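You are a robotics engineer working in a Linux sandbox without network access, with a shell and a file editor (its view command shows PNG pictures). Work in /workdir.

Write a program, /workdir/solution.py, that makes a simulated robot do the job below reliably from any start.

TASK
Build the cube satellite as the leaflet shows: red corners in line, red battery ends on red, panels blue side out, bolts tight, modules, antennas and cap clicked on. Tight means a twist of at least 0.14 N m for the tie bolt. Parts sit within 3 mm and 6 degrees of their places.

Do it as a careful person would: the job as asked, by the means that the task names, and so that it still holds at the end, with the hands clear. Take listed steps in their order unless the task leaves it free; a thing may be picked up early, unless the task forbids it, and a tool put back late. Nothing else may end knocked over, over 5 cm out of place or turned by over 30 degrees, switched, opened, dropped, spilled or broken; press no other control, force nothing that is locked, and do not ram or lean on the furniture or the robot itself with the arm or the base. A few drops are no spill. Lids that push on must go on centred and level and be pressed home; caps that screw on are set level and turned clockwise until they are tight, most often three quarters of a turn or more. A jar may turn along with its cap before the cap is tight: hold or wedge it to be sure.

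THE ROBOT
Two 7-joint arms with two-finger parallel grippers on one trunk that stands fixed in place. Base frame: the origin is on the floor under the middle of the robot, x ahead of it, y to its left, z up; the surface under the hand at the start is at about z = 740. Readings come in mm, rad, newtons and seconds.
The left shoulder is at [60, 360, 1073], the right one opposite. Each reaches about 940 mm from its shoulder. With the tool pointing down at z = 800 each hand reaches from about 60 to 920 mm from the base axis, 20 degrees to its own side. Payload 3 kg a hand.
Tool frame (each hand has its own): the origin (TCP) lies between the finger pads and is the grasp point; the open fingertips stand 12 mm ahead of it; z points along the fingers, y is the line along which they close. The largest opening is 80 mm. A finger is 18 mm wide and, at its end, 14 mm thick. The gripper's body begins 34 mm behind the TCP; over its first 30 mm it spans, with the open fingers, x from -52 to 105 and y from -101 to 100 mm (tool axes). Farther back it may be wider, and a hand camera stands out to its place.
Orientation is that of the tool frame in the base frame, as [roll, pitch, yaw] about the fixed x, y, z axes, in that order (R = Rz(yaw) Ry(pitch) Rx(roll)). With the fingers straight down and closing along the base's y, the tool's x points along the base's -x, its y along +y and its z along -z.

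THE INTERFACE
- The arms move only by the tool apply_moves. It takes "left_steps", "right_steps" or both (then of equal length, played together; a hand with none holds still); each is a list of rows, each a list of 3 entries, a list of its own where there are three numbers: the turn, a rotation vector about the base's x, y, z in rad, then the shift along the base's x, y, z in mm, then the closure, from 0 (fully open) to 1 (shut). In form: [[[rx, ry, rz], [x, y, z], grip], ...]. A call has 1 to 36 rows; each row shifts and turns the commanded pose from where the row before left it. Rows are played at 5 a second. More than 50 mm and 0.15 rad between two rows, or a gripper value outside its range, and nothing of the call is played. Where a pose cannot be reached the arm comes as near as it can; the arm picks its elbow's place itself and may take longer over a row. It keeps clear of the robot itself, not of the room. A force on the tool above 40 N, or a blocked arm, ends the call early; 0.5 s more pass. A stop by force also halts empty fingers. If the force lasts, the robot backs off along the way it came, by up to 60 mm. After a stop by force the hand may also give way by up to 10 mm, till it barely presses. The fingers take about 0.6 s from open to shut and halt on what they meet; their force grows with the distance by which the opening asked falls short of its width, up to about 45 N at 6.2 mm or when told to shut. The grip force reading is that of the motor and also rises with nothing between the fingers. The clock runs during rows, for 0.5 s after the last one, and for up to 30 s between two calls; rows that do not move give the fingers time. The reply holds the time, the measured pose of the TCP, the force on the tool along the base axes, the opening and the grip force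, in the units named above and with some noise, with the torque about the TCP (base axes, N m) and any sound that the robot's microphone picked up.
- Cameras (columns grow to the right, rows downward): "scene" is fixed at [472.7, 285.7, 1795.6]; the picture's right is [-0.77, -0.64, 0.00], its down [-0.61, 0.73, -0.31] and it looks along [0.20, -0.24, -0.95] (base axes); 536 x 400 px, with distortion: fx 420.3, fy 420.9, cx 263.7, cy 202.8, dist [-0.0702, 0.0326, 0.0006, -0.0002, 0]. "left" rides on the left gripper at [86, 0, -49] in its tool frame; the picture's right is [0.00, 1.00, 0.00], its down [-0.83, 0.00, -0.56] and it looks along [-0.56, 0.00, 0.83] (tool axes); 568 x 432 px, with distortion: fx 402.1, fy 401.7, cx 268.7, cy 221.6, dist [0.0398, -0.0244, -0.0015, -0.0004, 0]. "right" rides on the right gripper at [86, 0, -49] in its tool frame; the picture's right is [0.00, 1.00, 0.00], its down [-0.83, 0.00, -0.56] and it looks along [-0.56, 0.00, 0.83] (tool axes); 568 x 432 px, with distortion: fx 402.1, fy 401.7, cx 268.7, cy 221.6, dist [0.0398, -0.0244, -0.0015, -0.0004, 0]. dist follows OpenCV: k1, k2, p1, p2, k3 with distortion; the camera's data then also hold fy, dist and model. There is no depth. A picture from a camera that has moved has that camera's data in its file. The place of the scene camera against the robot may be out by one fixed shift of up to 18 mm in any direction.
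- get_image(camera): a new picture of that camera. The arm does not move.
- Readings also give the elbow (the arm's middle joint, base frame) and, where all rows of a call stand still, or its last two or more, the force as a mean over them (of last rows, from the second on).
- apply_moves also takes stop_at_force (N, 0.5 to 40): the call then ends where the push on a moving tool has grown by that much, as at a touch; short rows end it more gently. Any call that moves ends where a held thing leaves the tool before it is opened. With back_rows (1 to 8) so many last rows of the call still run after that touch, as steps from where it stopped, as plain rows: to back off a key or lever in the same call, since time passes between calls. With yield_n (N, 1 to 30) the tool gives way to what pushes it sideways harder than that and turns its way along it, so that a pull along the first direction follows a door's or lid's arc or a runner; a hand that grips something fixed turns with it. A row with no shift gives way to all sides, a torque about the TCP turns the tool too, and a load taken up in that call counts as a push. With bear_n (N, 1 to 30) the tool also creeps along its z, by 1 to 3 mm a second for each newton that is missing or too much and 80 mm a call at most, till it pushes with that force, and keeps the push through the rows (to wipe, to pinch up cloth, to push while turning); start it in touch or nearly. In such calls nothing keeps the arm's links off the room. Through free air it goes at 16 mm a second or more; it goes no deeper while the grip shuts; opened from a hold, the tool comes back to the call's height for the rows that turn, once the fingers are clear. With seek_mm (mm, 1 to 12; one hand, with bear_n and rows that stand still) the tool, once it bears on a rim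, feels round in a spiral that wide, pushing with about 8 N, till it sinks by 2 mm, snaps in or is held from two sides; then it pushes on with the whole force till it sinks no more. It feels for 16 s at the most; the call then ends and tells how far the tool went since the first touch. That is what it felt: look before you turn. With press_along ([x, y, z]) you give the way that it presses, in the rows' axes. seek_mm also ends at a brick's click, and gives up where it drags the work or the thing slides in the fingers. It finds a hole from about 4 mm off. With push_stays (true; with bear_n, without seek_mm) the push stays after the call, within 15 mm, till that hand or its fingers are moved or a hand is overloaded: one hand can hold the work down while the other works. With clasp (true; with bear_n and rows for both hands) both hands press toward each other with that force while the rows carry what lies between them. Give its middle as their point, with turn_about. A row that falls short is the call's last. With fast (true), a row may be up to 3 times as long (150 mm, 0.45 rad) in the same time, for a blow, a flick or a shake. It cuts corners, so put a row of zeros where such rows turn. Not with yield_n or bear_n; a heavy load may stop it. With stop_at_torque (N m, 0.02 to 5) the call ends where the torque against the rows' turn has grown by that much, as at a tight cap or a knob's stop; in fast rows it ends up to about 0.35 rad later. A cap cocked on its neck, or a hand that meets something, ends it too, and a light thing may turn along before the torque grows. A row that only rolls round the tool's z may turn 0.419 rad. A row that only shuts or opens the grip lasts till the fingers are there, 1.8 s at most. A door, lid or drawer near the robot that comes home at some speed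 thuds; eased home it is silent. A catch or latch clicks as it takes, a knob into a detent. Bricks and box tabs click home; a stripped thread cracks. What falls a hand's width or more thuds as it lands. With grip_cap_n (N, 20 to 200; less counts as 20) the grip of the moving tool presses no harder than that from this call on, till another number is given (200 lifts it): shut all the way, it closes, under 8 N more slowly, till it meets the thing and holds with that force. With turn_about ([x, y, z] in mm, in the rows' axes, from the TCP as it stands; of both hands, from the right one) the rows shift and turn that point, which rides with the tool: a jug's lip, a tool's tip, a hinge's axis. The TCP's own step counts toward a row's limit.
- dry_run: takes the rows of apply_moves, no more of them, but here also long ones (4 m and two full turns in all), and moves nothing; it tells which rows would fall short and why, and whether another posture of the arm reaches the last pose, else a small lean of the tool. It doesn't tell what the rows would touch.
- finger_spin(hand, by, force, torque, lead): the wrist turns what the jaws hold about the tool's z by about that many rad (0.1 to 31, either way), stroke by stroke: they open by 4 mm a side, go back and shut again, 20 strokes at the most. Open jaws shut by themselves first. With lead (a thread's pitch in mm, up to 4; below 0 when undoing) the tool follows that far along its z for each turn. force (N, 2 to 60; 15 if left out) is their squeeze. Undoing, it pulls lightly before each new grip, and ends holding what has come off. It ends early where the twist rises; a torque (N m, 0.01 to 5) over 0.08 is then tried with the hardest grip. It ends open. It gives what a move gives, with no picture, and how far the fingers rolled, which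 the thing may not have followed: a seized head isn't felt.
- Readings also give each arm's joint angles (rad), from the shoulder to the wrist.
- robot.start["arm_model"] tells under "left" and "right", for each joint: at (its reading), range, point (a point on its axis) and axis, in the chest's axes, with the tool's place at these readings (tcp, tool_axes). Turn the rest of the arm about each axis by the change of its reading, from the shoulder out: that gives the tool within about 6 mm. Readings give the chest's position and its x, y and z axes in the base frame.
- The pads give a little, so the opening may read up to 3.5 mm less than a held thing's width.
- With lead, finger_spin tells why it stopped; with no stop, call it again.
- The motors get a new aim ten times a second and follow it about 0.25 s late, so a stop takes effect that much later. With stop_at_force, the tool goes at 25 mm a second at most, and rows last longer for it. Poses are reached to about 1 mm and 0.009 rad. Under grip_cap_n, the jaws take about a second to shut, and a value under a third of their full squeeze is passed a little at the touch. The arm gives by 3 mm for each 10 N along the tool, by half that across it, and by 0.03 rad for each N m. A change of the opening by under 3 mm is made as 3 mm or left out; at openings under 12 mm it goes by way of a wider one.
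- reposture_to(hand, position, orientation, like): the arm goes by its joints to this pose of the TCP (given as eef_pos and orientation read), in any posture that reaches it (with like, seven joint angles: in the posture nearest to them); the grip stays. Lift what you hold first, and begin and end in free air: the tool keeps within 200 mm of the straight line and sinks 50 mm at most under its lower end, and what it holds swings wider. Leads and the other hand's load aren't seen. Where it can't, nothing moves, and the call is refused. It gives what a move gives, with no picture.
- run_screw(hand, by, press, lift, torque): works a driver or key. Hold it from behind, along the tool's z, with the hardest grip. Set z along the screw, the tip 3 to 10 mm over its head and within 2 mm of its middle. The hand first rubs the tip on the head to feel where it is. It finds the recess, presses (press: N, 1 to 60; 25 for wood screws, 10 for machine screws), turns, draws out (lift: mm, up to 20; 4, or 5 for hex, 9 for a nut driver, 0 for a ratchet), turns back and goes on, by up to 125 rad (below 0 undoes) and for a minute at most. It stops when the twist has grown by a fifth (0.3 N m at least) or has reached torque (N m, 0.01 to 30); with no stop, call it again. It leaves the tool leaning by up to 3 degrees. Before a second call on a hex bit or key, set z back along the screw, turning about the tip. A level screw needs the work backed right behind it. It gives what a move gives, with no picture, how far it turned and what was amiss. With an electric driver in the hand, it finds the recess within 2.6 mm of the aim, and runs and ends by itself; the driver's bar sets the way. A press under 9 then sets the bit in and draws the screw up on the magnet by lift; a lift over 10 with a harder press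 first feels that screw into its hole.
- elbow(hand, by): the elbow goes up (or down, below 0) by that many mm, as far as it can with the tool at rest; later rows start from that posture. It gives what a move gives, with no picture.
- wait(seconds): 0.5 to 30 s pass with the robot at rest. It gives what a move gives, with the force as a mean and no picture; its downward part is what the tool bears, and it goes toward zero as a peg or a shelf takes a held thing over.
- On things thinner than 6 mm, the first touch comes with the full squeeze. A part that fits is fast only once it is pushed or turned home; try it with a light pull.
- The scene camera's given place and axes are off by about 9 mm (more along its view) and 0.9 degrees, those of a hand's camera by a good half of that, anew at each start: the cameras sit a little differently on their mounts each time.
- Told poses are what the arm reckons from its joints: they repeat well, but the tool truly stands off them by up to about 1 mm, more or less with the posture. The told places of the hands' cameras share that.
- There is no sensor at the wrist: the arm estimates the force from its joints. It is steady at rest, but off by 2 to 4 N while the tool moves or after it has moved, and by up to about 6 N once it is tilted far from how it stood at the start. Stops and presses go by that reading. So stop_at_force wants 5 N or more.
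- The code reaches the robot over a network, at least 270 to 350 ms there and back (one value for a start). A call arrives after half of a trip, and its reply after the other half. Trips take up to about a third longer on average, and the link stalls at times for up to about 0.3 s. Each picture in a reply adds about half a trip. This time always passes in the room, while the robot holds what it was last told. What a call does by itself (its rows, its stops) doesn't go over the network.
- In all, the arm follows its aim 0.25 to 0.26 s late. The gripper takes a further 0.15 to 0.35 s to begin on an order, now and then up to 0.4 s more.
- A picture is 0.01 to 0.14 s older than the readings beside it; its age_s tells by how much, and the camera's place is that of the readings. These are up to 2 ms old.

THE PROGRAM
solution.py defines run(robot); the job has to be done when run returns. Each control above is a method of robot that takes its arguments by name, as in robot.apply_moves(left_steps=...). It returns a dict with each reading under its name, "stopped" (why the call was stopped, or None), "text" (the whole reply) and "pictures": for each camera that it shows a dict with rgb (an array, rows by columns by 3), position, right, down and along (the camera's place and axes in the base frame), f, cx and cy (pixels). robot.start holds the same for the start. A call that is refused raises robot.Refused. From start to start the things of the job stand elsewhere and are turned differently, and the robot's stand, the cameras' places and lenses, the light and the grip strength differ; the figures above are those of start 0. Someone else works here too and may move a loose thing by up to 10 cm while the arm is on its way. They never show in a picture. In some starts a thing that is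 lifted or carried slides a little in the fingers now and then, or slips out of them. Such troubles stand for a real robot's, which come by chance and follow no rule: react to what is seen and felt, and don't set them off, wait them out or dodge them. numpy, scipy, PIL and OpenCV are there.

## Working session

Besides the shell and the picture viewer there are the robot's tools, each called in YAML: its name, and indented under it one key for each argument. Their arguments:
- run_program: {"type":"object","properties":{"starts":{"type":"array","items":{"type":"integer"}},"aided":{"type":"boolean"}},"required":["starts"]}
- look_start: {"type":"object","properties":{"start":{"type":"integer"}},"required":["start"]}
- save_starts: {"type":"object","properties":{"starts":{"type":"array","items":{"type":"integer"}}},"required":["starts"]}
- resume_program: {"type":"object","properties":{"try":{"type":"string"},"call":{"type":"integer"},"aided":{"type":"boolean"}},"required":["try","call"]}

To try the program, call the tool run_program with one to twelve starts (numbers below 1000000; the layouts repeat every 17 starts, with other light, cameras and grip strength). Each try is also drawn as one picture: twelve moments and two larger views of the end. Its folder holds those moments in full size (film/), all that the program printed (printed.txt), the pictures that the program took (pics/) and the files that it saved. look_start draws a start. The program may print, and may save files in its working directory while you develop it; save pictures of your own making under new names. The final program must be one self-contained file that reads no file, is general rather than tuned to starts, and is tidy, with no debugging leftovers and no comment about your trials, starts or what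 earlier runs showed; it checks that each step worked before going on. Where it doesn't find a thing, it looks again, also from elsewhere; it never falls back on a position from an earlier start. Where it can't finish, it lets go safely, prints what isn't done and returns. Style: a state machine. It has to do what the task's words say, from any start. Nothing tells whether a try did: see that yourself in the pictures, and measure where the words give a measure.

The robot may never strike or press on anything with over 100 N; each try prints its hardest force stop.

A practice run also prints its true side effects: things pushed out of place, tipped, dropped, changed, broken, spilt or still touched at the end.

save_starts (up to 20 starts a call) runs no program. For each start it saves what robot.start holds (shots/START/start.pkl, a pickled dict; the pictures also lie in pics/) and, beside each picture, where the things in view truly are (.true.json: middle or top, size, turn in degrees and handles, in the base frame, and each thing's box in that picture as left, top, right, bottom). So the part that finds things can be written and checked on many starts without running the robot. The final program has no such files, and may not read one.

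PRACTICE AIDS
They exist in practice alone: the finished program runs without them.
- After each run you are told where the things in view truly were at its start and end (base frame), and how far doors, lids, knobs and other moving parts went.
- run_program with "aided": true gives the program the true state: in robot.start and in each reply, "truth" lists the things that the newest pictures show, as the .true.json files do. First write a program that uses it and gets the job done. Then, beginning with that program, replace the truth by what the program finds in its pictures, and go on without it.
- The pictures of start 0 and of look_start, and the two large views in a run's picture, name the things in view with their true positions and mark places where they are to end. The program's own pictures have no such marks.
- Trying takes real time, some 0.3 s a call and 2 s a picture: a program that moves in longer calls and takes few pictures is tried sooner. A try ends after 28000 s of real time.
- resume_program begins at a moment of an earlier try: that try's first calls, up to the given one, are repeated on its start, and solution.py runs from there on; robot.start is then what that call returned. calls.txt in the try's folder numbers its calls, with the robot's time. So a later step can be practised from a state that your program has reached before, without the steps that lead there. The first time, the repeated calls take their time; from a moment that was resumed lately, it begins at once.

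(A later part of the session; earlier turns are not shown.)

run_program:
  starts: [201,202,203,204,205,206,207,208,209,210]

```text
start 201: the program ran to its end; ended at 1880 s after 533 calls; force stops 0; side effects: none; picture: runs/039_start201/film.png
truly, at the start (base frame, mm): yellow battery deck middle [666.0, 258.0, 757.0], turned -85.0 degrees; green computer deck middle [631.0, 471.0, 757.0], turned -106.0 degrees; blue radio deck middle [819.0, 249.0, 757.0], turned -99.0 degrees; top plate middle [801.0, 480.0, 751.0], turned -55.0 degrees; battery cell middle [609.0, -70.0, 755.0], turned -90.0 degrees; battery cell middle [651.0, -70.0, 755.0], turned -90.0 degrees; solar panel middle [820.0, -124.0, 785.0], turned -90.0 degrees; solar panel middle [820.0, -216.0, 785.0], turned -90.0 degrees; solar panel middle [868.0, -124.0, 785.0], turned -90.0 degrees; solar panel middle [870.0, -216.0, 785.0], turned -90.0 degrees; orange plug in module middle [677.0, -211.0, 750.0], turned -80.0 degrees; purple plug in module middle [581.0, -225.0, 750.0], turned -78.0 degrees; tie bolt middle [730.0, -50.0, 800.0], turned -90.0 degrees; tie bolt middle [730.0, -94.0, 800.0], turned -90.0 degrees; tie bolt middle [730.0, -138.0, 800.0], turned -90.0 degrees; tie bolt middle [730.0, -182.0, 800.0], turned -90.0 degrees
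truly, at the end (base frame, mm): yellow battery deck middle [770.0, 100.0, 779.0], turned -90.0 degrees; green computer deck middle [770.0, 100.0, 807.0], turned -90.0 degrees; blue radio deck middle [770.0, 100.0, 835.0], turned -90.0 degrees; top plate middle [770.0, 100.0, 857.0], turned -90.0 degrees; solar panel middle [771.0, 146.0, 803.0], turned -180.0 degrees; solar panel middle [724.0, 100.0, 803.0], turned -90.0 degrees; tie bolt middle [813.0, 143.0, 812.0], turned 35.0 degrees; tie bolt middle [813.0, 57.0, 812.0], turned -76.0 degrees; tie bolt middle [727.0, 57.0, 812.0], turned 91.0 degrees; tie bolt middle [727.0, 143.0, 812.0], turned 82.0 degrees; whip antenna middle [733.0, 100.0, 890.0], turned 119.0 degrees; whip antenna middle [807.0, 100.0, 890.0], turned 133.0 degrees; lens cap middle [770.0, 100.0, 864.0], turned -57.0 degrees
The satellite is built.

start 202: the program ran to its end; ended at 1851 s after 553 calls; force stops 0; side effects: none; picture: runs/039_start202/film.png
truly, at the start (base frame, mm): yellow battery deck middle [647.0, 252.0, 757.0], turned -91.0 degrees; green computer deck middle [712.0, 467.0, 757.0], turned -114.0 degrees; blue radio deck middle [772.0, 287.0, 757.0], turned -90.0 degrees; top plate middle [935.0, 419.0, 751.0], turned -106.0 degrees; battery cell middle [609.0, -70.0, 755.0], turned -90.0 degrees; battery cell middle [651.0, -70.0, 755.0], turned -90.0 degrees; solar panel middle [820.0, -124.0, 785.0], turned -90.0 degrees; solar panel middle [820.0, -216.0, 785.0], turned -90.0 degrees; solar panel middle [868.0, -124.0, 785.0], turned -90.0 degrees; solar panel middle [870.0, -216.0, 785.0], turned -90.0 degrees; orange plug in module middle [650.0, -180.0, 750.0], turned -107.0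 degrees; purple plug in module middle [613.0, -146.0, 750.0], turned -94.0 degrees; tie bolt middle [730.0, -50.0, 800.0], turned -90.0 degrees; tie bolt middle [730.0, -94.0, 800.0], turned -90.0 degrees; tie bolt middle [730.0, -138.0, 800.0], turned -90.0 degrees; tie bolt middle [730.0, -182.0, 800.0], turned -90.0 degrees
truly, at the end (base frame, mm): yellow battery deck middle [770.0, 100.0, 779.0], turned -90.0 degrees; green computer deck middle [771.0, 100.0, 807.0], turned -90.0 degrees; blue radio deck middle [771.0, 99.0, 835.0], turned -90.0 degrees; top plate middle [771.0, 99.0, 857.0], turned -90.0 degrees; solar panel middle [724.0, 100.0, 803.0], turned -90.0 degrees; tie bolt middle [813.0, 143.0, 812.0], turned 44.0 degrees; tie bolt middle [813.0, 57.0, 812.0], turned -72.0 degrees; tie bolt middle [727.0, 57.0, 812.0], turned 89.0 degrees; tie bolt middle [727.0, 143.0, 812.0], turned 72.0 degrees
The satellite is built.

start 203: the program ran to its end; ended at 1860 s after 543 calls; force stops 0; side effects: none; picture: runs/039_start203/film.png
truly, at the start (base frame, mm): yellow battery deck middle [621.0, 214.0, 757.0], turned -89.0 degrees; green computer deck middle [645.0, 437.0, 757.0], turned -90.0 degrees; blue radio deck middle [877.0, 263.0, 757.0], turned -79.0 degrees; top plate middle [855.0, 443.0, 751.0], turned -58.0 degrees; battery cell middle [609.0, -70.0, 755.0], turned -90.0 degrees; battery cell middle [651.0, -70.0, 755.0], turned -90.0 degrees; solar panel middle [820.0, -124.0, 785.0], turned -90.0 degrees; solar panel middle [820.0, -216.0, 785.0], turned -90.0 degrees; solar panel middle [868.0, -124.0, 785.0], turned -90.0 degrees; solar panel middle [870.0, -216.0, 785.0], turned -90.0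 degrees; orange plug in module middle [678.0, -148.0, 750.0], turned -65.0 degrees; purple plug in module middle [605.0, -220.0, 750.0], turned -128.0 degrees; tie bolt middle [730.0, -50.0, 800.0], turned -90.0 degrees; tie bolt middle [730.0, -94.0, 800.0], turned -90.0 degrees; tie bolt middle [730.0, -138.0, 800.0], turned -90.0 degrees; tie bolt middle [730.0, -182.0, 800.0], turned -90.0 degrees
truly, at the end (base frame, mm): yellow battery deck middle [770.0, 100.0, 779.0], turned -90.0 degrees; green computer deck middle [770.0, 100.0, 807.0], turned -90.0 degrees; blue radio deck middle [770.0, 100.0, 835.0], turned -90.0 degrees; top plate middle [770.0, 100.0, 857.0], turned -90.0 degrees; solar panel middle [724.0, 100.0, 803.0], turned -90.0 degrees; tie bolt middle [813.0, 143.0, 812.0], turned 59.0 degrees; tie bolt middle [813.0, 57.0, 812.0], turned -71.0 degrees; tie bolt middle [727.0, 143.0, 812.0], turned 89.0 degrees; tie bolt middle [727.0, 57.0, 812.0], turned 87.0 degrees; whip antenna middle [733.0, 100.0, 890.0], turned 120.0 degrees; whip antenna middle [807.0, 100.0, 890.0], turned 135.0 degrees; lens cap middle [770.0, 100.0, 864.0], turned 142.0 degrees
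The satellite is built.

start 204: the program ran to its end; ended at 2123 s after 645 calls; force stops 0; side effects: none; picture: runs/039_start204/film.png
truly, at the start (base frame, mm): yellow battery deck middle [623.0, 272.0, 757.0], turned -95.0 degrees; green computer deck middle [648.0, 419.0, 757.0], turned -77.0 degrees; blue radio deck middle [795.0, 279.0, 757.0], turned -98.0 degrees; top plate middle [797.0, 415.0, 751.0], turned -91.0 degrees; battery cell middle [609.0, -70.0, 755.0], turned -90.0 degrees; battery cell middle [651.0, -70.0, 755.0], turned -90.0 degrees; solar panel middle [820.0, -124.0, 785.0], turned -90.0 degrees; solar panel middle [820.0, -216.0, 785.0], turned -90.0 degrees; solar panel middle [868.0, -124.0, 785.0], turned -90.0 degrees; solar panel middle [870.0, -216.0, 785.0], turned -90.0 degrees; orange plug in module middle [688.0, -165.0, 750.0], turned -87.0 degrees; purple plug in module middle [618.0, -215.0, 750.0], turned -113.0 degrees; tie bolt middle [730.0, -50.0, 800.0], turned -90.0 degrees; tie bolt middle [730.0, -94.0, 800.0], turned -90.0 degrees; tie bolt middle [730.0, -138.0, 800.0], turned -90.0 degrees; tie bolt middle [730.0, -182.0, 800.0], turned -90.0 degrees
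truly, at the end (base frame, mm): blue radio deck middle [770.0, 100.0, 835.0], turned -90.0 degrees; top plate middle [770.0, 100.0, 857.0], turned -90.0 degrees; tie bolt middle [813.0, 143.0, 812.0], turned 15.0 degrees; tie bolt middle [813.0, 57.0, 812.0], turned -101.0 degrees; whip antenna middle [807.0, 100.0, 890.0], turned 134.0 degrees; lens cap middle [770.0, 100.0, 864.0], turned 145.0 degrees
The satellite is built.

start 205: the program ran to its end; ended at 1891 s after 554 calls; force stops 0; side effects: none; picture: runs/039_start205/film.png
truly, at the start (base frame, mm): yellow battery deck middle [636.0, 279.0, 757.0], turned -73.0 degrees; green computer deck middle [681.0, 480.0, 757.0], turned -121.0 degrees; blue radio deck middle [779.0, 287.0, 757.0], turned -112.0 degrees; top plate middle [837.0, 447.0, 751.0], turned -87.0 degrees; battery cell middle [609.0, -70.0, 755.0], turned -90.0 degrees; battery cell middle [651.0, -70.0, 755.0], turned -90.0 degrees; solar panel middle [820.0, -124.0, 785.0], turned -90.0 degrees; solar panel middle [820.0, -216.0, 785.0], turned -90.0 degrees; solar panel middle [868.0, -124.0, 785.0], turned -90.0 degrees; solar panel middle [870.0, -216.0, 785.0], turned -90.0 degrees; orange plug in module middle [663.0, -137.0, 750.0], turned -62.0 degrees; purple plug in module middle [643.0, -191.0, 750.0], turned -75.0 degrees; tie bolt middle [730.0, -50.0, 800.0], turned -90.0 degrees; tie bolt middle [730.0, -94.0, 800.0], turned -90.0 degrees; tie bolt middle [730.0, -138.0, 800.0], turned -90.0 degrees; tie bolt middle [730.0, -182.0, 800.0], turned -90.0 degrees
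truly, at the end (base frame, mm): yellow battery deck middle [770.0, 100.0, 779.0], turned -90.0 degrees; green computer deck middle [770.0, 100.0, 807.0], turned -90.0 degrees; blue radio deck middle [770.0, 100.0, 835.0], turned -90.0 degrees; top plate middle [770.0, 100.0, 857.0], turned -90.0 degrees; solar panel middle [724.0, 100.0, 803.0], turned -90.0 degrees; tie bolt middle [813.0, 143.0, 812.0], turned 38.0 degrees; tie bolt middle [813.0, 57.0, 812.0], turned -104.0 degrees; tie bolt middle [727.0, 143.0, 812.0], turned 92.0 degrees; tie bolt middle [727.0, 57.0, 812.0], turned 26.0 degrees; whip antenna middle [733.0, 100.0, 890.0], turned 121.0 degrees; whip antenna middle [807.0, 100.0, 890.0], turned 135.0 degrees; lens cap middle [770.0, 100.0, 864.0], turned -18.0 degrees
The satellite is built.

start 206: the program ran to its end; ended at 1841 s after 551 calls; force stops 0; side effects: none; picture: runs/039_start206/film.png
truly, at the start (base frame, mm): yellow battery deck middle [657.0, 238.0, 757.0], turned -68.0 degrees; green computer deck middle [641.0, 463.0, 757.0], turned -70.0 degrees; blue radio deck middle [835.0, 270.0, 757.0], turned -102.0 degrees; top plate middle [798.0, 427.0, 751.0], turned -73.0 degrees; battery cell middle [609.0, -70.0, 755.0], turned -90.0 degrees; battery cell middle [651.0, -70.0, 755.0], turned -90.0 degrees; solar panel middle [820.0, -124.0, 785.0], turned -90.0 degrees; solar panel middle [820.0, -216.0, 785.0], turned -90.0 degrees; solar panel middle [868.0, -124.0, 785.0], turned -90.0 degrees; solar panel middle [870.0, -216.0, 785.0], turned -90.0 degrees; orange plug in module middle [666.0, -190.0, 750.0], turned -108.0 degrees; purple plug in module middle [568.0, -153.0, 750.0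], turned -85.0 degrees; tie bolt middle [730.0, -50.0, 800.0], turned -90.0 degrees; tie bolt middle [730.0, -94.0, 800.0], turned -90.0 degrees; tie bolt middle [730.0, -138.0, 800.0], turned -90.0 degrees; tie bolt middle [730.0, -182.0, 800.0], turned -90.0 degrees
truly, at the end (base frame, mm): yellow battery deck middle [770.0, 100.0, 779.0], turned -90.0 degrees; green computer deck middle [770.0, 100.0, 807.0], turned -90.0 degrees; blue radio deck middle [770.0, 100.0, 835.0], turned -90.0 degrees; top plate middle [770.0, 100.0, 857.0], turned -90.0 degrees; solar panel middle [770.0, 146.0, 803.0], turned 180.0 degrees; solar panel middle [724.0, 100.0, 803.0], turned -90.0 degrees; tie bolt middle [813.0, 143.0, 812.0], turned 55.0 degrees; tie bolt middle [813.0, 57.0, 812.0], turned -79.0 degrees; tie bolt middle [727.0, 57.0, 812.0], turned 88.0 degrees; tie bolt middle [727.0, 143.0, 812.0], turned 79.0 degrees; whip antenna middle [733.0, 100.0, 890.0], turned 119.0 degrees; whip antenna middle [807.0, 100.0, 890.0], turned 135.0 degrees; lens cap middle [770.0, 100.0, 864.0], turned -74.0 degrees
The satellite is built.

start 207: the program ran to its end; ended at 1884 s after 550 calls; force stops 0; side effects: none; picture: runs/039_start207/film.png
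truly, at the start (base frame, mm): yellow battery deck middle [619.0, 250.0, 757.0], turned -80.0 degrees; green computer deck middle [642.0, 448.0, 757.0], turned -103.0 degrees; blue radio deck middle [807.0, 290.0, 757.0], turned -111.0 degrees; top plate middle [800.0, 468.0, 751.0], turned -106.0 degrees; battery cell middle [609.0, -70.0, 755.0], turned -90.0 degrees; battery cell middle [651.0, -69.0, 755.0], turned -92.0 degrees; solar panel middle [820.0, -124.0, 785.0], turned -90.0 degrees; solar panel middle [820.0, -216.0, 785.0], turned -90.0 degrees; solar panel middle [868.0, -124.0, 785.0], turned -90.0 degrees; solar panel middle [870.0, -216.0, 785.0], turned -90.0 degrees; orange plug in module middle [654.0, -170.0, 750.0], turned -62.0 degrees; purple plug in module middle [598.0, -179.0, 750.0], turned -87.0 degrees; tie bolt middle [730.0, -50.0, 800.0], turned -90.0 degrees; tie bolt middle [730.0, -94.0, 800.0], turned -90.0 degrees; tie bolt middle [730.0, -138.0, 800.0], turned -90.0 degrees; tie bolt middle [730.0, -182.0, 800.0], turned -90.0 degrees
truly, at the end (base frame, mm): yellow battery deck middle [770.0, 100.0, 779.0], turned -90.0 degrees; green computer deck middle [770.0, 100.0, 807.0], turned -90.0 degrees; blue radio deck middle [770.0, 100.0, 835.0], turned -90.0 degrees; top plate middle [770.0, 100.0, 857.0], turned -90.0 degrees; solar panel middle [770.0, 53.0, 803.0], turned 0.0 degrees; solar panel middle [724.0, 100.0, 803.0], turned -90.0 degrees; tie bolt middle [813.0, 143.0, 812.0], turned 36.0 degrees; tie bolt middle [813.0, 57.0, 812.0], turned -100.0 degrees; tie bolt middle [727.0, 143.0, 812.0], turned 85.0 degrees; tie bolt middle [727.0, 57.0, 812.0], turned 20.0 degrees; whip antenna middle [733.0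, 100.0, 890.0], turned 122.0 degrees; whip antenna middle [807.0, 100.0, 890.0], turned 135.0 degrees; lens cap middle [770.0, 100.0, 864.0], turned 120.0 degrees
The satellite is built.

start 208: the program ran to its end; ended at 1896 s after 557 calls; force stops 0; side effects: none; picture: runs/039_start208/film.png
truly, at the start (base frame, mm): yellow battery deck middle [618.0, 199.0, 757.0], turned -93.0 degrees; green computer deck middle [642.0, 414.0, 757.0], turned -129.0 degrees; blue radio deck middle [822.0, 288.0, 757.0], turned -108.0 degrees; top plate middle [796.0, 463.0, 751.0], turned -102.0 degrees; battery cell middle [609.0, -70.0, 755.0], turned -90.0 degrees; battery cell middle [651.0, -70.0, 755.0], turned -90.0 degrees; solar panel middle [820.0, -124.0, 785.0], turned -90.0 degrees; solar panel middle [820.0, -216.0, 785.0], turned -90.0 degrees; solar panel middle [868.0, -124.0, 785.0], turned -90.0 degrees; solar panel middle [870.0, -216.0, 785.0], turned -90.0 degrees; orange plug in module middle [644.0, -181.0, 750.0], turned -102.0 degrees; purple plug in module middle [577.0, -258.0, 750.0], turned -77.0 degrees; tie bolt middle [730.0, -50.0, 800.0], turned -90.0 degrees; tie bolt middle [730.0, -94.0, 800.0], turned -90.0 degrees; tie bolt middle [730.0, -138.0, 800.0], turned -90.0 degrees; tie bolt middle [730.0, -182.0, 800.0], turned -90.0 degrees
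truly, at the end (base frame, mm): yellow battery deck middle [770.0, 100.0, 779.0], turned -90.0 degrees; green computer deck middle [770.0, 100.0, 807.0], turned -90.0 degrees; blue radio deck middle [770.0, 100.0, 835.0], turned -90.0 degrees; top plate middle [770.0, 100.0, 857.0], turned -90.0 degrees; solar panel middle [771.0, 146.0, 803.0], turned 180.0 degrees; solar panel middle [724.0, 100.0, 803.0], turned -90.0 degrees; tie bolt middle [813.0, 143.0, 812.0], turned 62.0 degrees; tie bolt middle [813.0, 57.0, 812.0], turned -105.0 degrees; tie bolt middle [727.0, 57.0, 812.0], turned 32.0 degrees; tie bolt middle [727.0, 143.0, 812.0], turned 85.0 degrees; whip antenna middle [733.0, 100.0, 890.0], turned 119.0 degrees; whip antenna middle [807.0, 100.0, 890.0], turned 134.0 degrees; lens cap middle [770.0, 100.0, 864.0], turned 99.0 degrees
The satellite is built.

start 209: the program ran to its end; ended at 1960 s after 594 calls; force stops 0; side effects: none; picture: runs/039_start209/film.png
truly, at the start (base frame, mm): yellow battery deck middle [623.0, 253.0, 757.0], turned -91.0 degrees; green computer deck middle [632.0, 434.0, 757.0], turned -118.0 degrees; blue radio deck middle [750.0, 274.0, 757.0], turned -92.0 degrees; top plate middle [792.0, 446.0, 751.0], turned -89.0 degrees; battery cell middle [609.0, -70.0, 755.0], turned -90.0 degrees; battery cell middle [651.0, -70.0, 755.0], turned -90.0 degrees; solar panel middle [820.0, -124.0, 785.0], turned -90.0 degrees; solar panel middle [820.0, -216.0, 785.0], turned -90.0 degrees; solar panel middle [868.0, -124.0, 785.0], turned -90.0 degrees; solar panel middle [870.0, -216.0, 785.0], turned -90.0 degrees; orange plug in module middle [685.0, -216.0, 750.0], turned -101.0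 degrees; purple plug in module middle [656.0, -147.0, 750.0], turned -118.0 degrees; tie bolt middle [730.0, -50.0, 800.0], turned -90.0 degrees; tie bolt middle [730.0, -94.0, 800.0], turned -90.0 degrees; tie bolt middle [730.0, -138.0, 800.0], turned -90.0 degrees; tie bolt middle [730.0, -182.0, 800.0], turned -90.0 degrees
truly, at the end (base frame, mm): blue radio deck middle [770.0, 100.0, 835.0], turned -90.0 degrees; top plate middle [770.0, 100.0, 857.0], turned -90.0 degrees; tie bolt middle [813.0, 143.0, 812.0], turned 60.0 degrees; tie bolt middle [813.0, 57.0, 812.0], turned -81.0 degrees; tie bolt middle [727.0, 57.0, 812.0], turned 79.0 degrees; whip antenna middle [807.0, 100.0, 890.0], turned -33.0 degrees; whip antenna middle [733.0, 100.0, 890.0], turned -33.0 degrees; lens cap middle [770.0, 100.0, 864.0], turned -175.0 degrees
The satellite is built.

start 210: the program ran to its end; ended at 2755 s after 903 calls; force stops 0; side effects: cs cover on the floor; picture: runs/039_start210/film.png
truly, at the start (base frame, mm): yellow battery deck middle [648.0, 261.0, 757.0], turned -115.0 degrees; green computer deck middle [645.0, 460.0, 757.0], turned -102.0 degrees; blue radio deck middle [804.0, 275.0, 757.0], turned -105.0 degrees; top plate middle [802.0, 457.0, 751.0], turned -112.0 degrees; battery cell middle [609.0, -70.0, 755.0], turned -90.0 degrees; battery cell middle [651.0, -70.0, 755.0], turned -90.0 degrees; solar panel middle [820.0, -124.0, 785.0], turned -90.0 degrees; solar panel middle [820.0, -216.0, 785.0], turned -90.0 degrees; solar panel middle [868.0, -124.0, 785.0], turned -90.0 degrees; solar panel middle [870.0, -216.0, 785.0], turned -90.0 degrees; orange plug in module middle [618.0, -161.0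, 750.0], turned -110.0 degrees; purple plug in module middle [668.0, -262.0, 750.0], turned -78.0 degrees; tie bolt middle [730.0, -50.0, 800.0], turned -90.0 degrees; tie bolt middle [730.0, -94.0, 800.0], turned -90.0 degrees; tie bolt middle [730.0, -138.0, 800.0], turned -90.0 degrees; tie bolt middle [730.0, -182.0, 800.0], turned -90.0 degrees
truly, at the end (base frame, mm): yellow battery deck middle [770.0, 100.0, 779.0], turned -90.0 degrees; green computer deck middle [770.0, 100.0, 807.0], turned -90.0 degrees; blue radio deck middle [770.0, 100.0, 835.0], turned -90.0 degrees; top plate middle [770.0, 100.0, 857.0], turned -90.0 degrees; solar panel middle [724.0, 99.0, 803.0], turned -90.0 degrees; solar panel middle [770.0, 53.0, 803.0], turned -180.0 degrees; tie bolt middle [813.0, 143.0, 812.0], turned 56.0 degrees; tie bolt middle [813.0, 57.0, 812.0], turned -75.0 degrees; tie bolt middle [727.0, 143.0, 812.0], turned 86.0 degrees; tie bolt middle [727.0, 57.0, 812.0], turned 86.0 degrees
Stopped: the cap is not in sight
Not done: cap, antenna, antenna
```

```bash
cd /workdir; ls runs | tail -12; cmp solution.py tmp/final_a.py && echo same; for s in 201 202 203 204 205 206 207 208 209 210; do echo "== $s: $(wc -l < runs/039_start$s/calls.txt) calls; left the tool: $(grep -c -i 'left the tool' runs/039_start$s/calls.txt)"; cat runs/039_start$s/printed.txt | tail -5; done
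```

```text
038_start70
038_start71
039_start201
039_start202
039_start203
039_start204
039_start205
039_start206
039_start207
039_start208
039_start209
039_start210
same
== 201: 533 calls; left the tool: 0
The satellite is built.
== 202: 553 calls; left the tool: 0
The satellite is built.
== 203: 543 calls; left the tool: 0
The satellite is built.
== 204: 645 calls; left the tool: 0
The satellite is built.
== 205: 554 calls; left the tool: 0
The satellite is built.
== 206: 551 calls; left the tool: 0
The satellite is built.
== 207: 550 calls; left the tool: 0
The satellite is built.
== 208: 557 calls; left the tool: 0
The satellite is built.
== 209: 594 calls; left the tool: 0
The satellite is built.
== 210: 903 calls; left the tool: 0
Stopped: the cap is not in sight
Not done: cap, antenna, antenna
```

View /workdir/runs/039_start210/film.png

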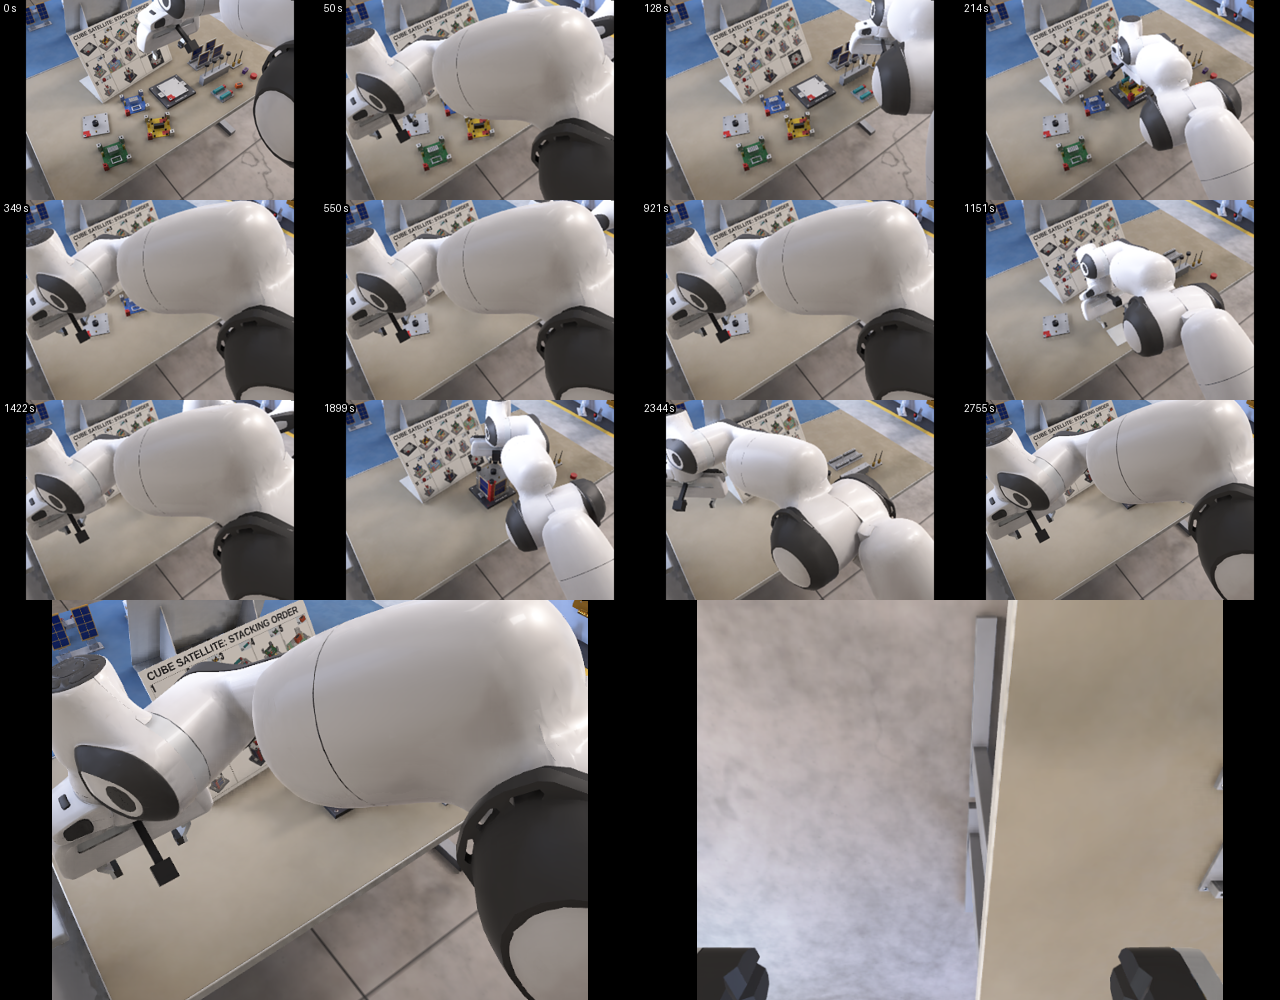

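```bash
cd /workdir; ls runs/039_start210; head -5 runs/039_start210/calls.txt | cut -c1-300; echo; cut -c1-200 runs/039_start210/calls.txt | sed -n '470,640p'
```

```text
calls.txt
film
film.png
pics
printed.txt
solution.py
1 1.2 s get_image
2 8.1 s apply_moves
3 11.1 s apply_moves
4 11.6 s get_image
5 15.7 s apply_moves

470 1230.5 s apply_moves
471 1230.8 s get_image
472 1232.2 s dry_run
473 1234.8 s apply_moves
474 1235.2 s get_image
475 1236.9 s apply_moves
476 1239.5 s apply_moves
477 1241.4 s apply_moves
478 1242.6 s apply_moves
479 1244.8 s apply_moves
480 1250.9 s apply_moves
481 1254.0 s apply_moves
482 1254.3 s get_image
483 1255.6 s apply_moves
484 1255.9 s get_image
485 1261.3 s apply_moves
486 1263.8 s apply_moves
487 1268.2 s apply_moves
488 1270.0 s apply_moves
489 1271.6 s apply_moves
490 1273.0 s apply_moves
491 1273.4 s get_image
492 1275.5 s dry_run
493 1279.3 s apply_moves
494 1279.7 s get_image
495 1281.4 s apply_moves
496 1284.0 s apply_moves
497 1285.8 s apply_moves
498 1287.1 s apply_moves
499 1289.3 s apply_moves
500 1293.3 s apply_moves
501 1296.4 s apply_moves
502 1296.7 s get_image
503 1298.3 s apply_moves
504 1298.6 s get_image
505 1303.2 s apply_moves
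506 1305.6 s apply_moves
507 1310.2 s apply_moves
508 1312.0 s apply_moves
509 1313.7 s apply_moves
510 1315.1 s apply_moves
511 1315.4 s get_image
512 1323.7 s apply_moves
513 1324.0 s dry_run
514 1329.2 s apply_moves
515 1329.5 s get_image
516 1331.2 s apply_moves
517 1333.8 s apply_moves
518 1335.7 s apply_moves
519 1336.9 s apply_moves
520 1339.2 s apply_moves
521 1346.3 s apply_moves
522 1348.8 s apply_moves
523 1349.1 s get_image
524 1350.7 s apply_moves
525 1351.0 s get_image
526 1353.5 s apply_moves
527 1355.9 s apply_moves
528 1360.5 s apply_moves
529 1362.2 s apply_moves
530 1363.9 s apply_moves
531 1365.3 s apply_moves
532 1365.6 s get_image
533 1367.5 s dry_run
534 1374.7 s apply_moves
535 1375.0 s get_image
536 1376.7 s apply_moves
537 1379.3 s apply_moves
538 1381.2 s apply_moves
539 1382.4 s apply_moves
540 1384.7 s apply_moves
541 1392.2 s apply_moves
542 1394.7 s apply_moves
543 1394.9 s get_image
544 1396.3 s apply_moves
545 1396.6 s get_image
546 1400.9 s apply_moves
547 1403.3 s apply_moves
548 1407.7 s apply_moves
549 1409.5 s apply_moves
550 1411.1 s apply_moves
551 1412.6 s apply_moves
552 1412.9 s get_image
553 1422.1 s apply_moves
554 1422.4 s get_image
555 1424.5 s apply_moves
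556 1426.6 s apply_moves
557 1487.6 s finger_spin
558 1488.9 s apply_moves
559 1549.3 s finger_spin
560 1592.5 s finger_spin
561 1593.9 s apply_moves
562 1595.4 s apply_moves
563 1600.9 s apply_moves
564 1605.2 s apply_moves
565 1605.5 s get_image
566 1607.6 s apply_moves
567 1609.6 s apply_moves
568 1673.8 s finger_spin
569 1734.7 s finger_spin
570 1760.7 s finger_spin
571 1762.1 s apply_moves
572 1763.6 s apply_moves
573 1769.1 s apply_moves
574 1769.5 s get_image
575 1771.6 s apply_moves
576 1773.6 s apply_moves
577 1837.0 s finger_spin
578 1838.2 s apply_moves
579 1898.9 s finger_spin
580 1900.2 s apply_moves
581 1933.1 s finger_spin
582 1934.6 s apply_moves
583 1936.0 s apply_moves
584 1938.5 s apply_moves
585 1938.8 s get_image
586 1940.9 s apply_moves
587 1942.9 s apply_moves
588 2006.4 s finger_spin
589 2066.8 s finger_spin
590 2099.7 s finger_spin
591 2101.7 s apply_moves
592 2103.2 s apply_moves
593 2107.7 s apply_moves
594 2108.1 s dry_run
595 2111.9 s apply_moves
596 2112.2 s get_image
597 2113.8 s apply_moves
598 2116.5 s apply_moves
599 2118.3 s apply_moves
600 2119.6 s apply_moves
601 2121.1 s apply_moves
602 2124.2 s apply_moves
603 2125.9 s apply_moves
604 2129.3 s apply_moves
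605 2129.6 s get_image
606 2133.0 s apply_moves
607 2133.3 s get_image
608 2138.5 s apply_moves
609 2138.8 s get_image
610 2142.3 s apply_moves
611 2142.7 s get_image
612 2145.7 s apply_moves
613 2146.0 s get_image
614 2149.1 s apply_moves
615 2149.4 s get_image
616 2152.4 s apply_moves
617 2152.8 s get_image
618 2157.3 s apply_moves
619 2162.2 s apply_moves
620 2162.5 s get_image
621 2165.5 s apply_moves
622 2165.8 s get_image
623 2168.7 s apply_moves
624 2169.0 s get_image
625 2172.7 s apply_moves
626 2173.0 s get_image
627 2176.9 s apply_moves
628 2177.2 s get_image
629 2180.3 s apply_moves
630 2180.6 s get_image
631 2183.7 s apply_moves
632 2184.0 s get_image
633 2186.9 s apply_moves
634 2187.2 s get_image
635 2190.0 s apply_moves
636 2190.4 s get_image
637 2194.3 s apply_moves
638 2194.6 s get_image
639 2199.6 s apply_moves
640 2204.0 s apply_moves
```

```bash
cd /workdir; ls runs/039_start210/pics | grep png | tail -150 | tr '\n' ' '; wc -l src/*.py
```

```text
588_right.png 591_right.png 599_right.png 601_right.png 608_right.png 611_right.png 623_left.png 634_left.png 646_left.png 658_right.png 668_right.png 670_right.png 672_right.png 674_right.png 676_right.png 678_right.png 680_right.png 683_left.png 685_left.png 687_left.png 689_left.png 691_left.png 693_left.png 695_left.png 697_left.png 699_left.png 701_left.png 704_right.png 706_right.png 708_right.png 710_right.png 712_right.png 714_right.png 717_right.png 719_right.png 721_right.png 723_right.png 725_right.png 727_right.png 730_left.png 732_left.png 734_left.png 736_left.png 738_left.png 740_left.png 744_right.png 746_right.png 748_right.png 750_right.png 752_right.png 754_right.png 756_right.png 759_left.png 761_left.png 763_left.png 765_left.png 767_left.png 769_left.png 771_left.png 774_left.png 776_left.png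 778_left.png 781_right.png 783_right.png 785_right.png 787_right.png 789_right.png 791_right.png 793_right.png 795_right.png 797_right.png 799_right.png 801_right.png 803_right.png 806_left.png 808_left.png 810_left.png 812_left.png 814_left.png 816_left.png 820_right.png 822_right.png 824_right.png 826_right.png 828_right.png 830_right.png 832_right.png 836_left.png 838_left.png 840_left.png 842_left.png 844_left.png 846_left.png 848_left.png 850_left.png 852_left.png 854_left.png 857_right.png 859_right.png 861_right.png 863_right.png 865_right.png 867_right.png 869_right.png 871_right.png 873_right.png 875_right.png 877_right.png 879_right.png 882_left.png 884_left.png 886_left.png 888_left.png 890_left.png 892_left.png 896_right.png 899_right.png 901_right.png 903_right.png 905_right.png 907_right.png 909_right.png 912_left.png 914_left.png 916_left.png 918_left.png 920_left.png 922_left.png 924_left.png 926_left.png 928_left.png 930_left.png 933_right.png 935_right.png 937_right.png 939_right.png 941_right.png 943_right.png 945_right.png 947_right.png 949_right.png 951_right.png 953_right.png 955_right.png 958_left.png 960_left.png 962_left.png 964_left.png 966_left.png 969_left.png     88 src/a_geometry.py
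   260 src/b_shapes.py
   398 src/c_vision.py
   165 src/d_arm.py
   199 src/e_parts.py
   338 src/f_world.py
    64 src/g_hands.py
   611 src/h_job.py
  2123 total
```

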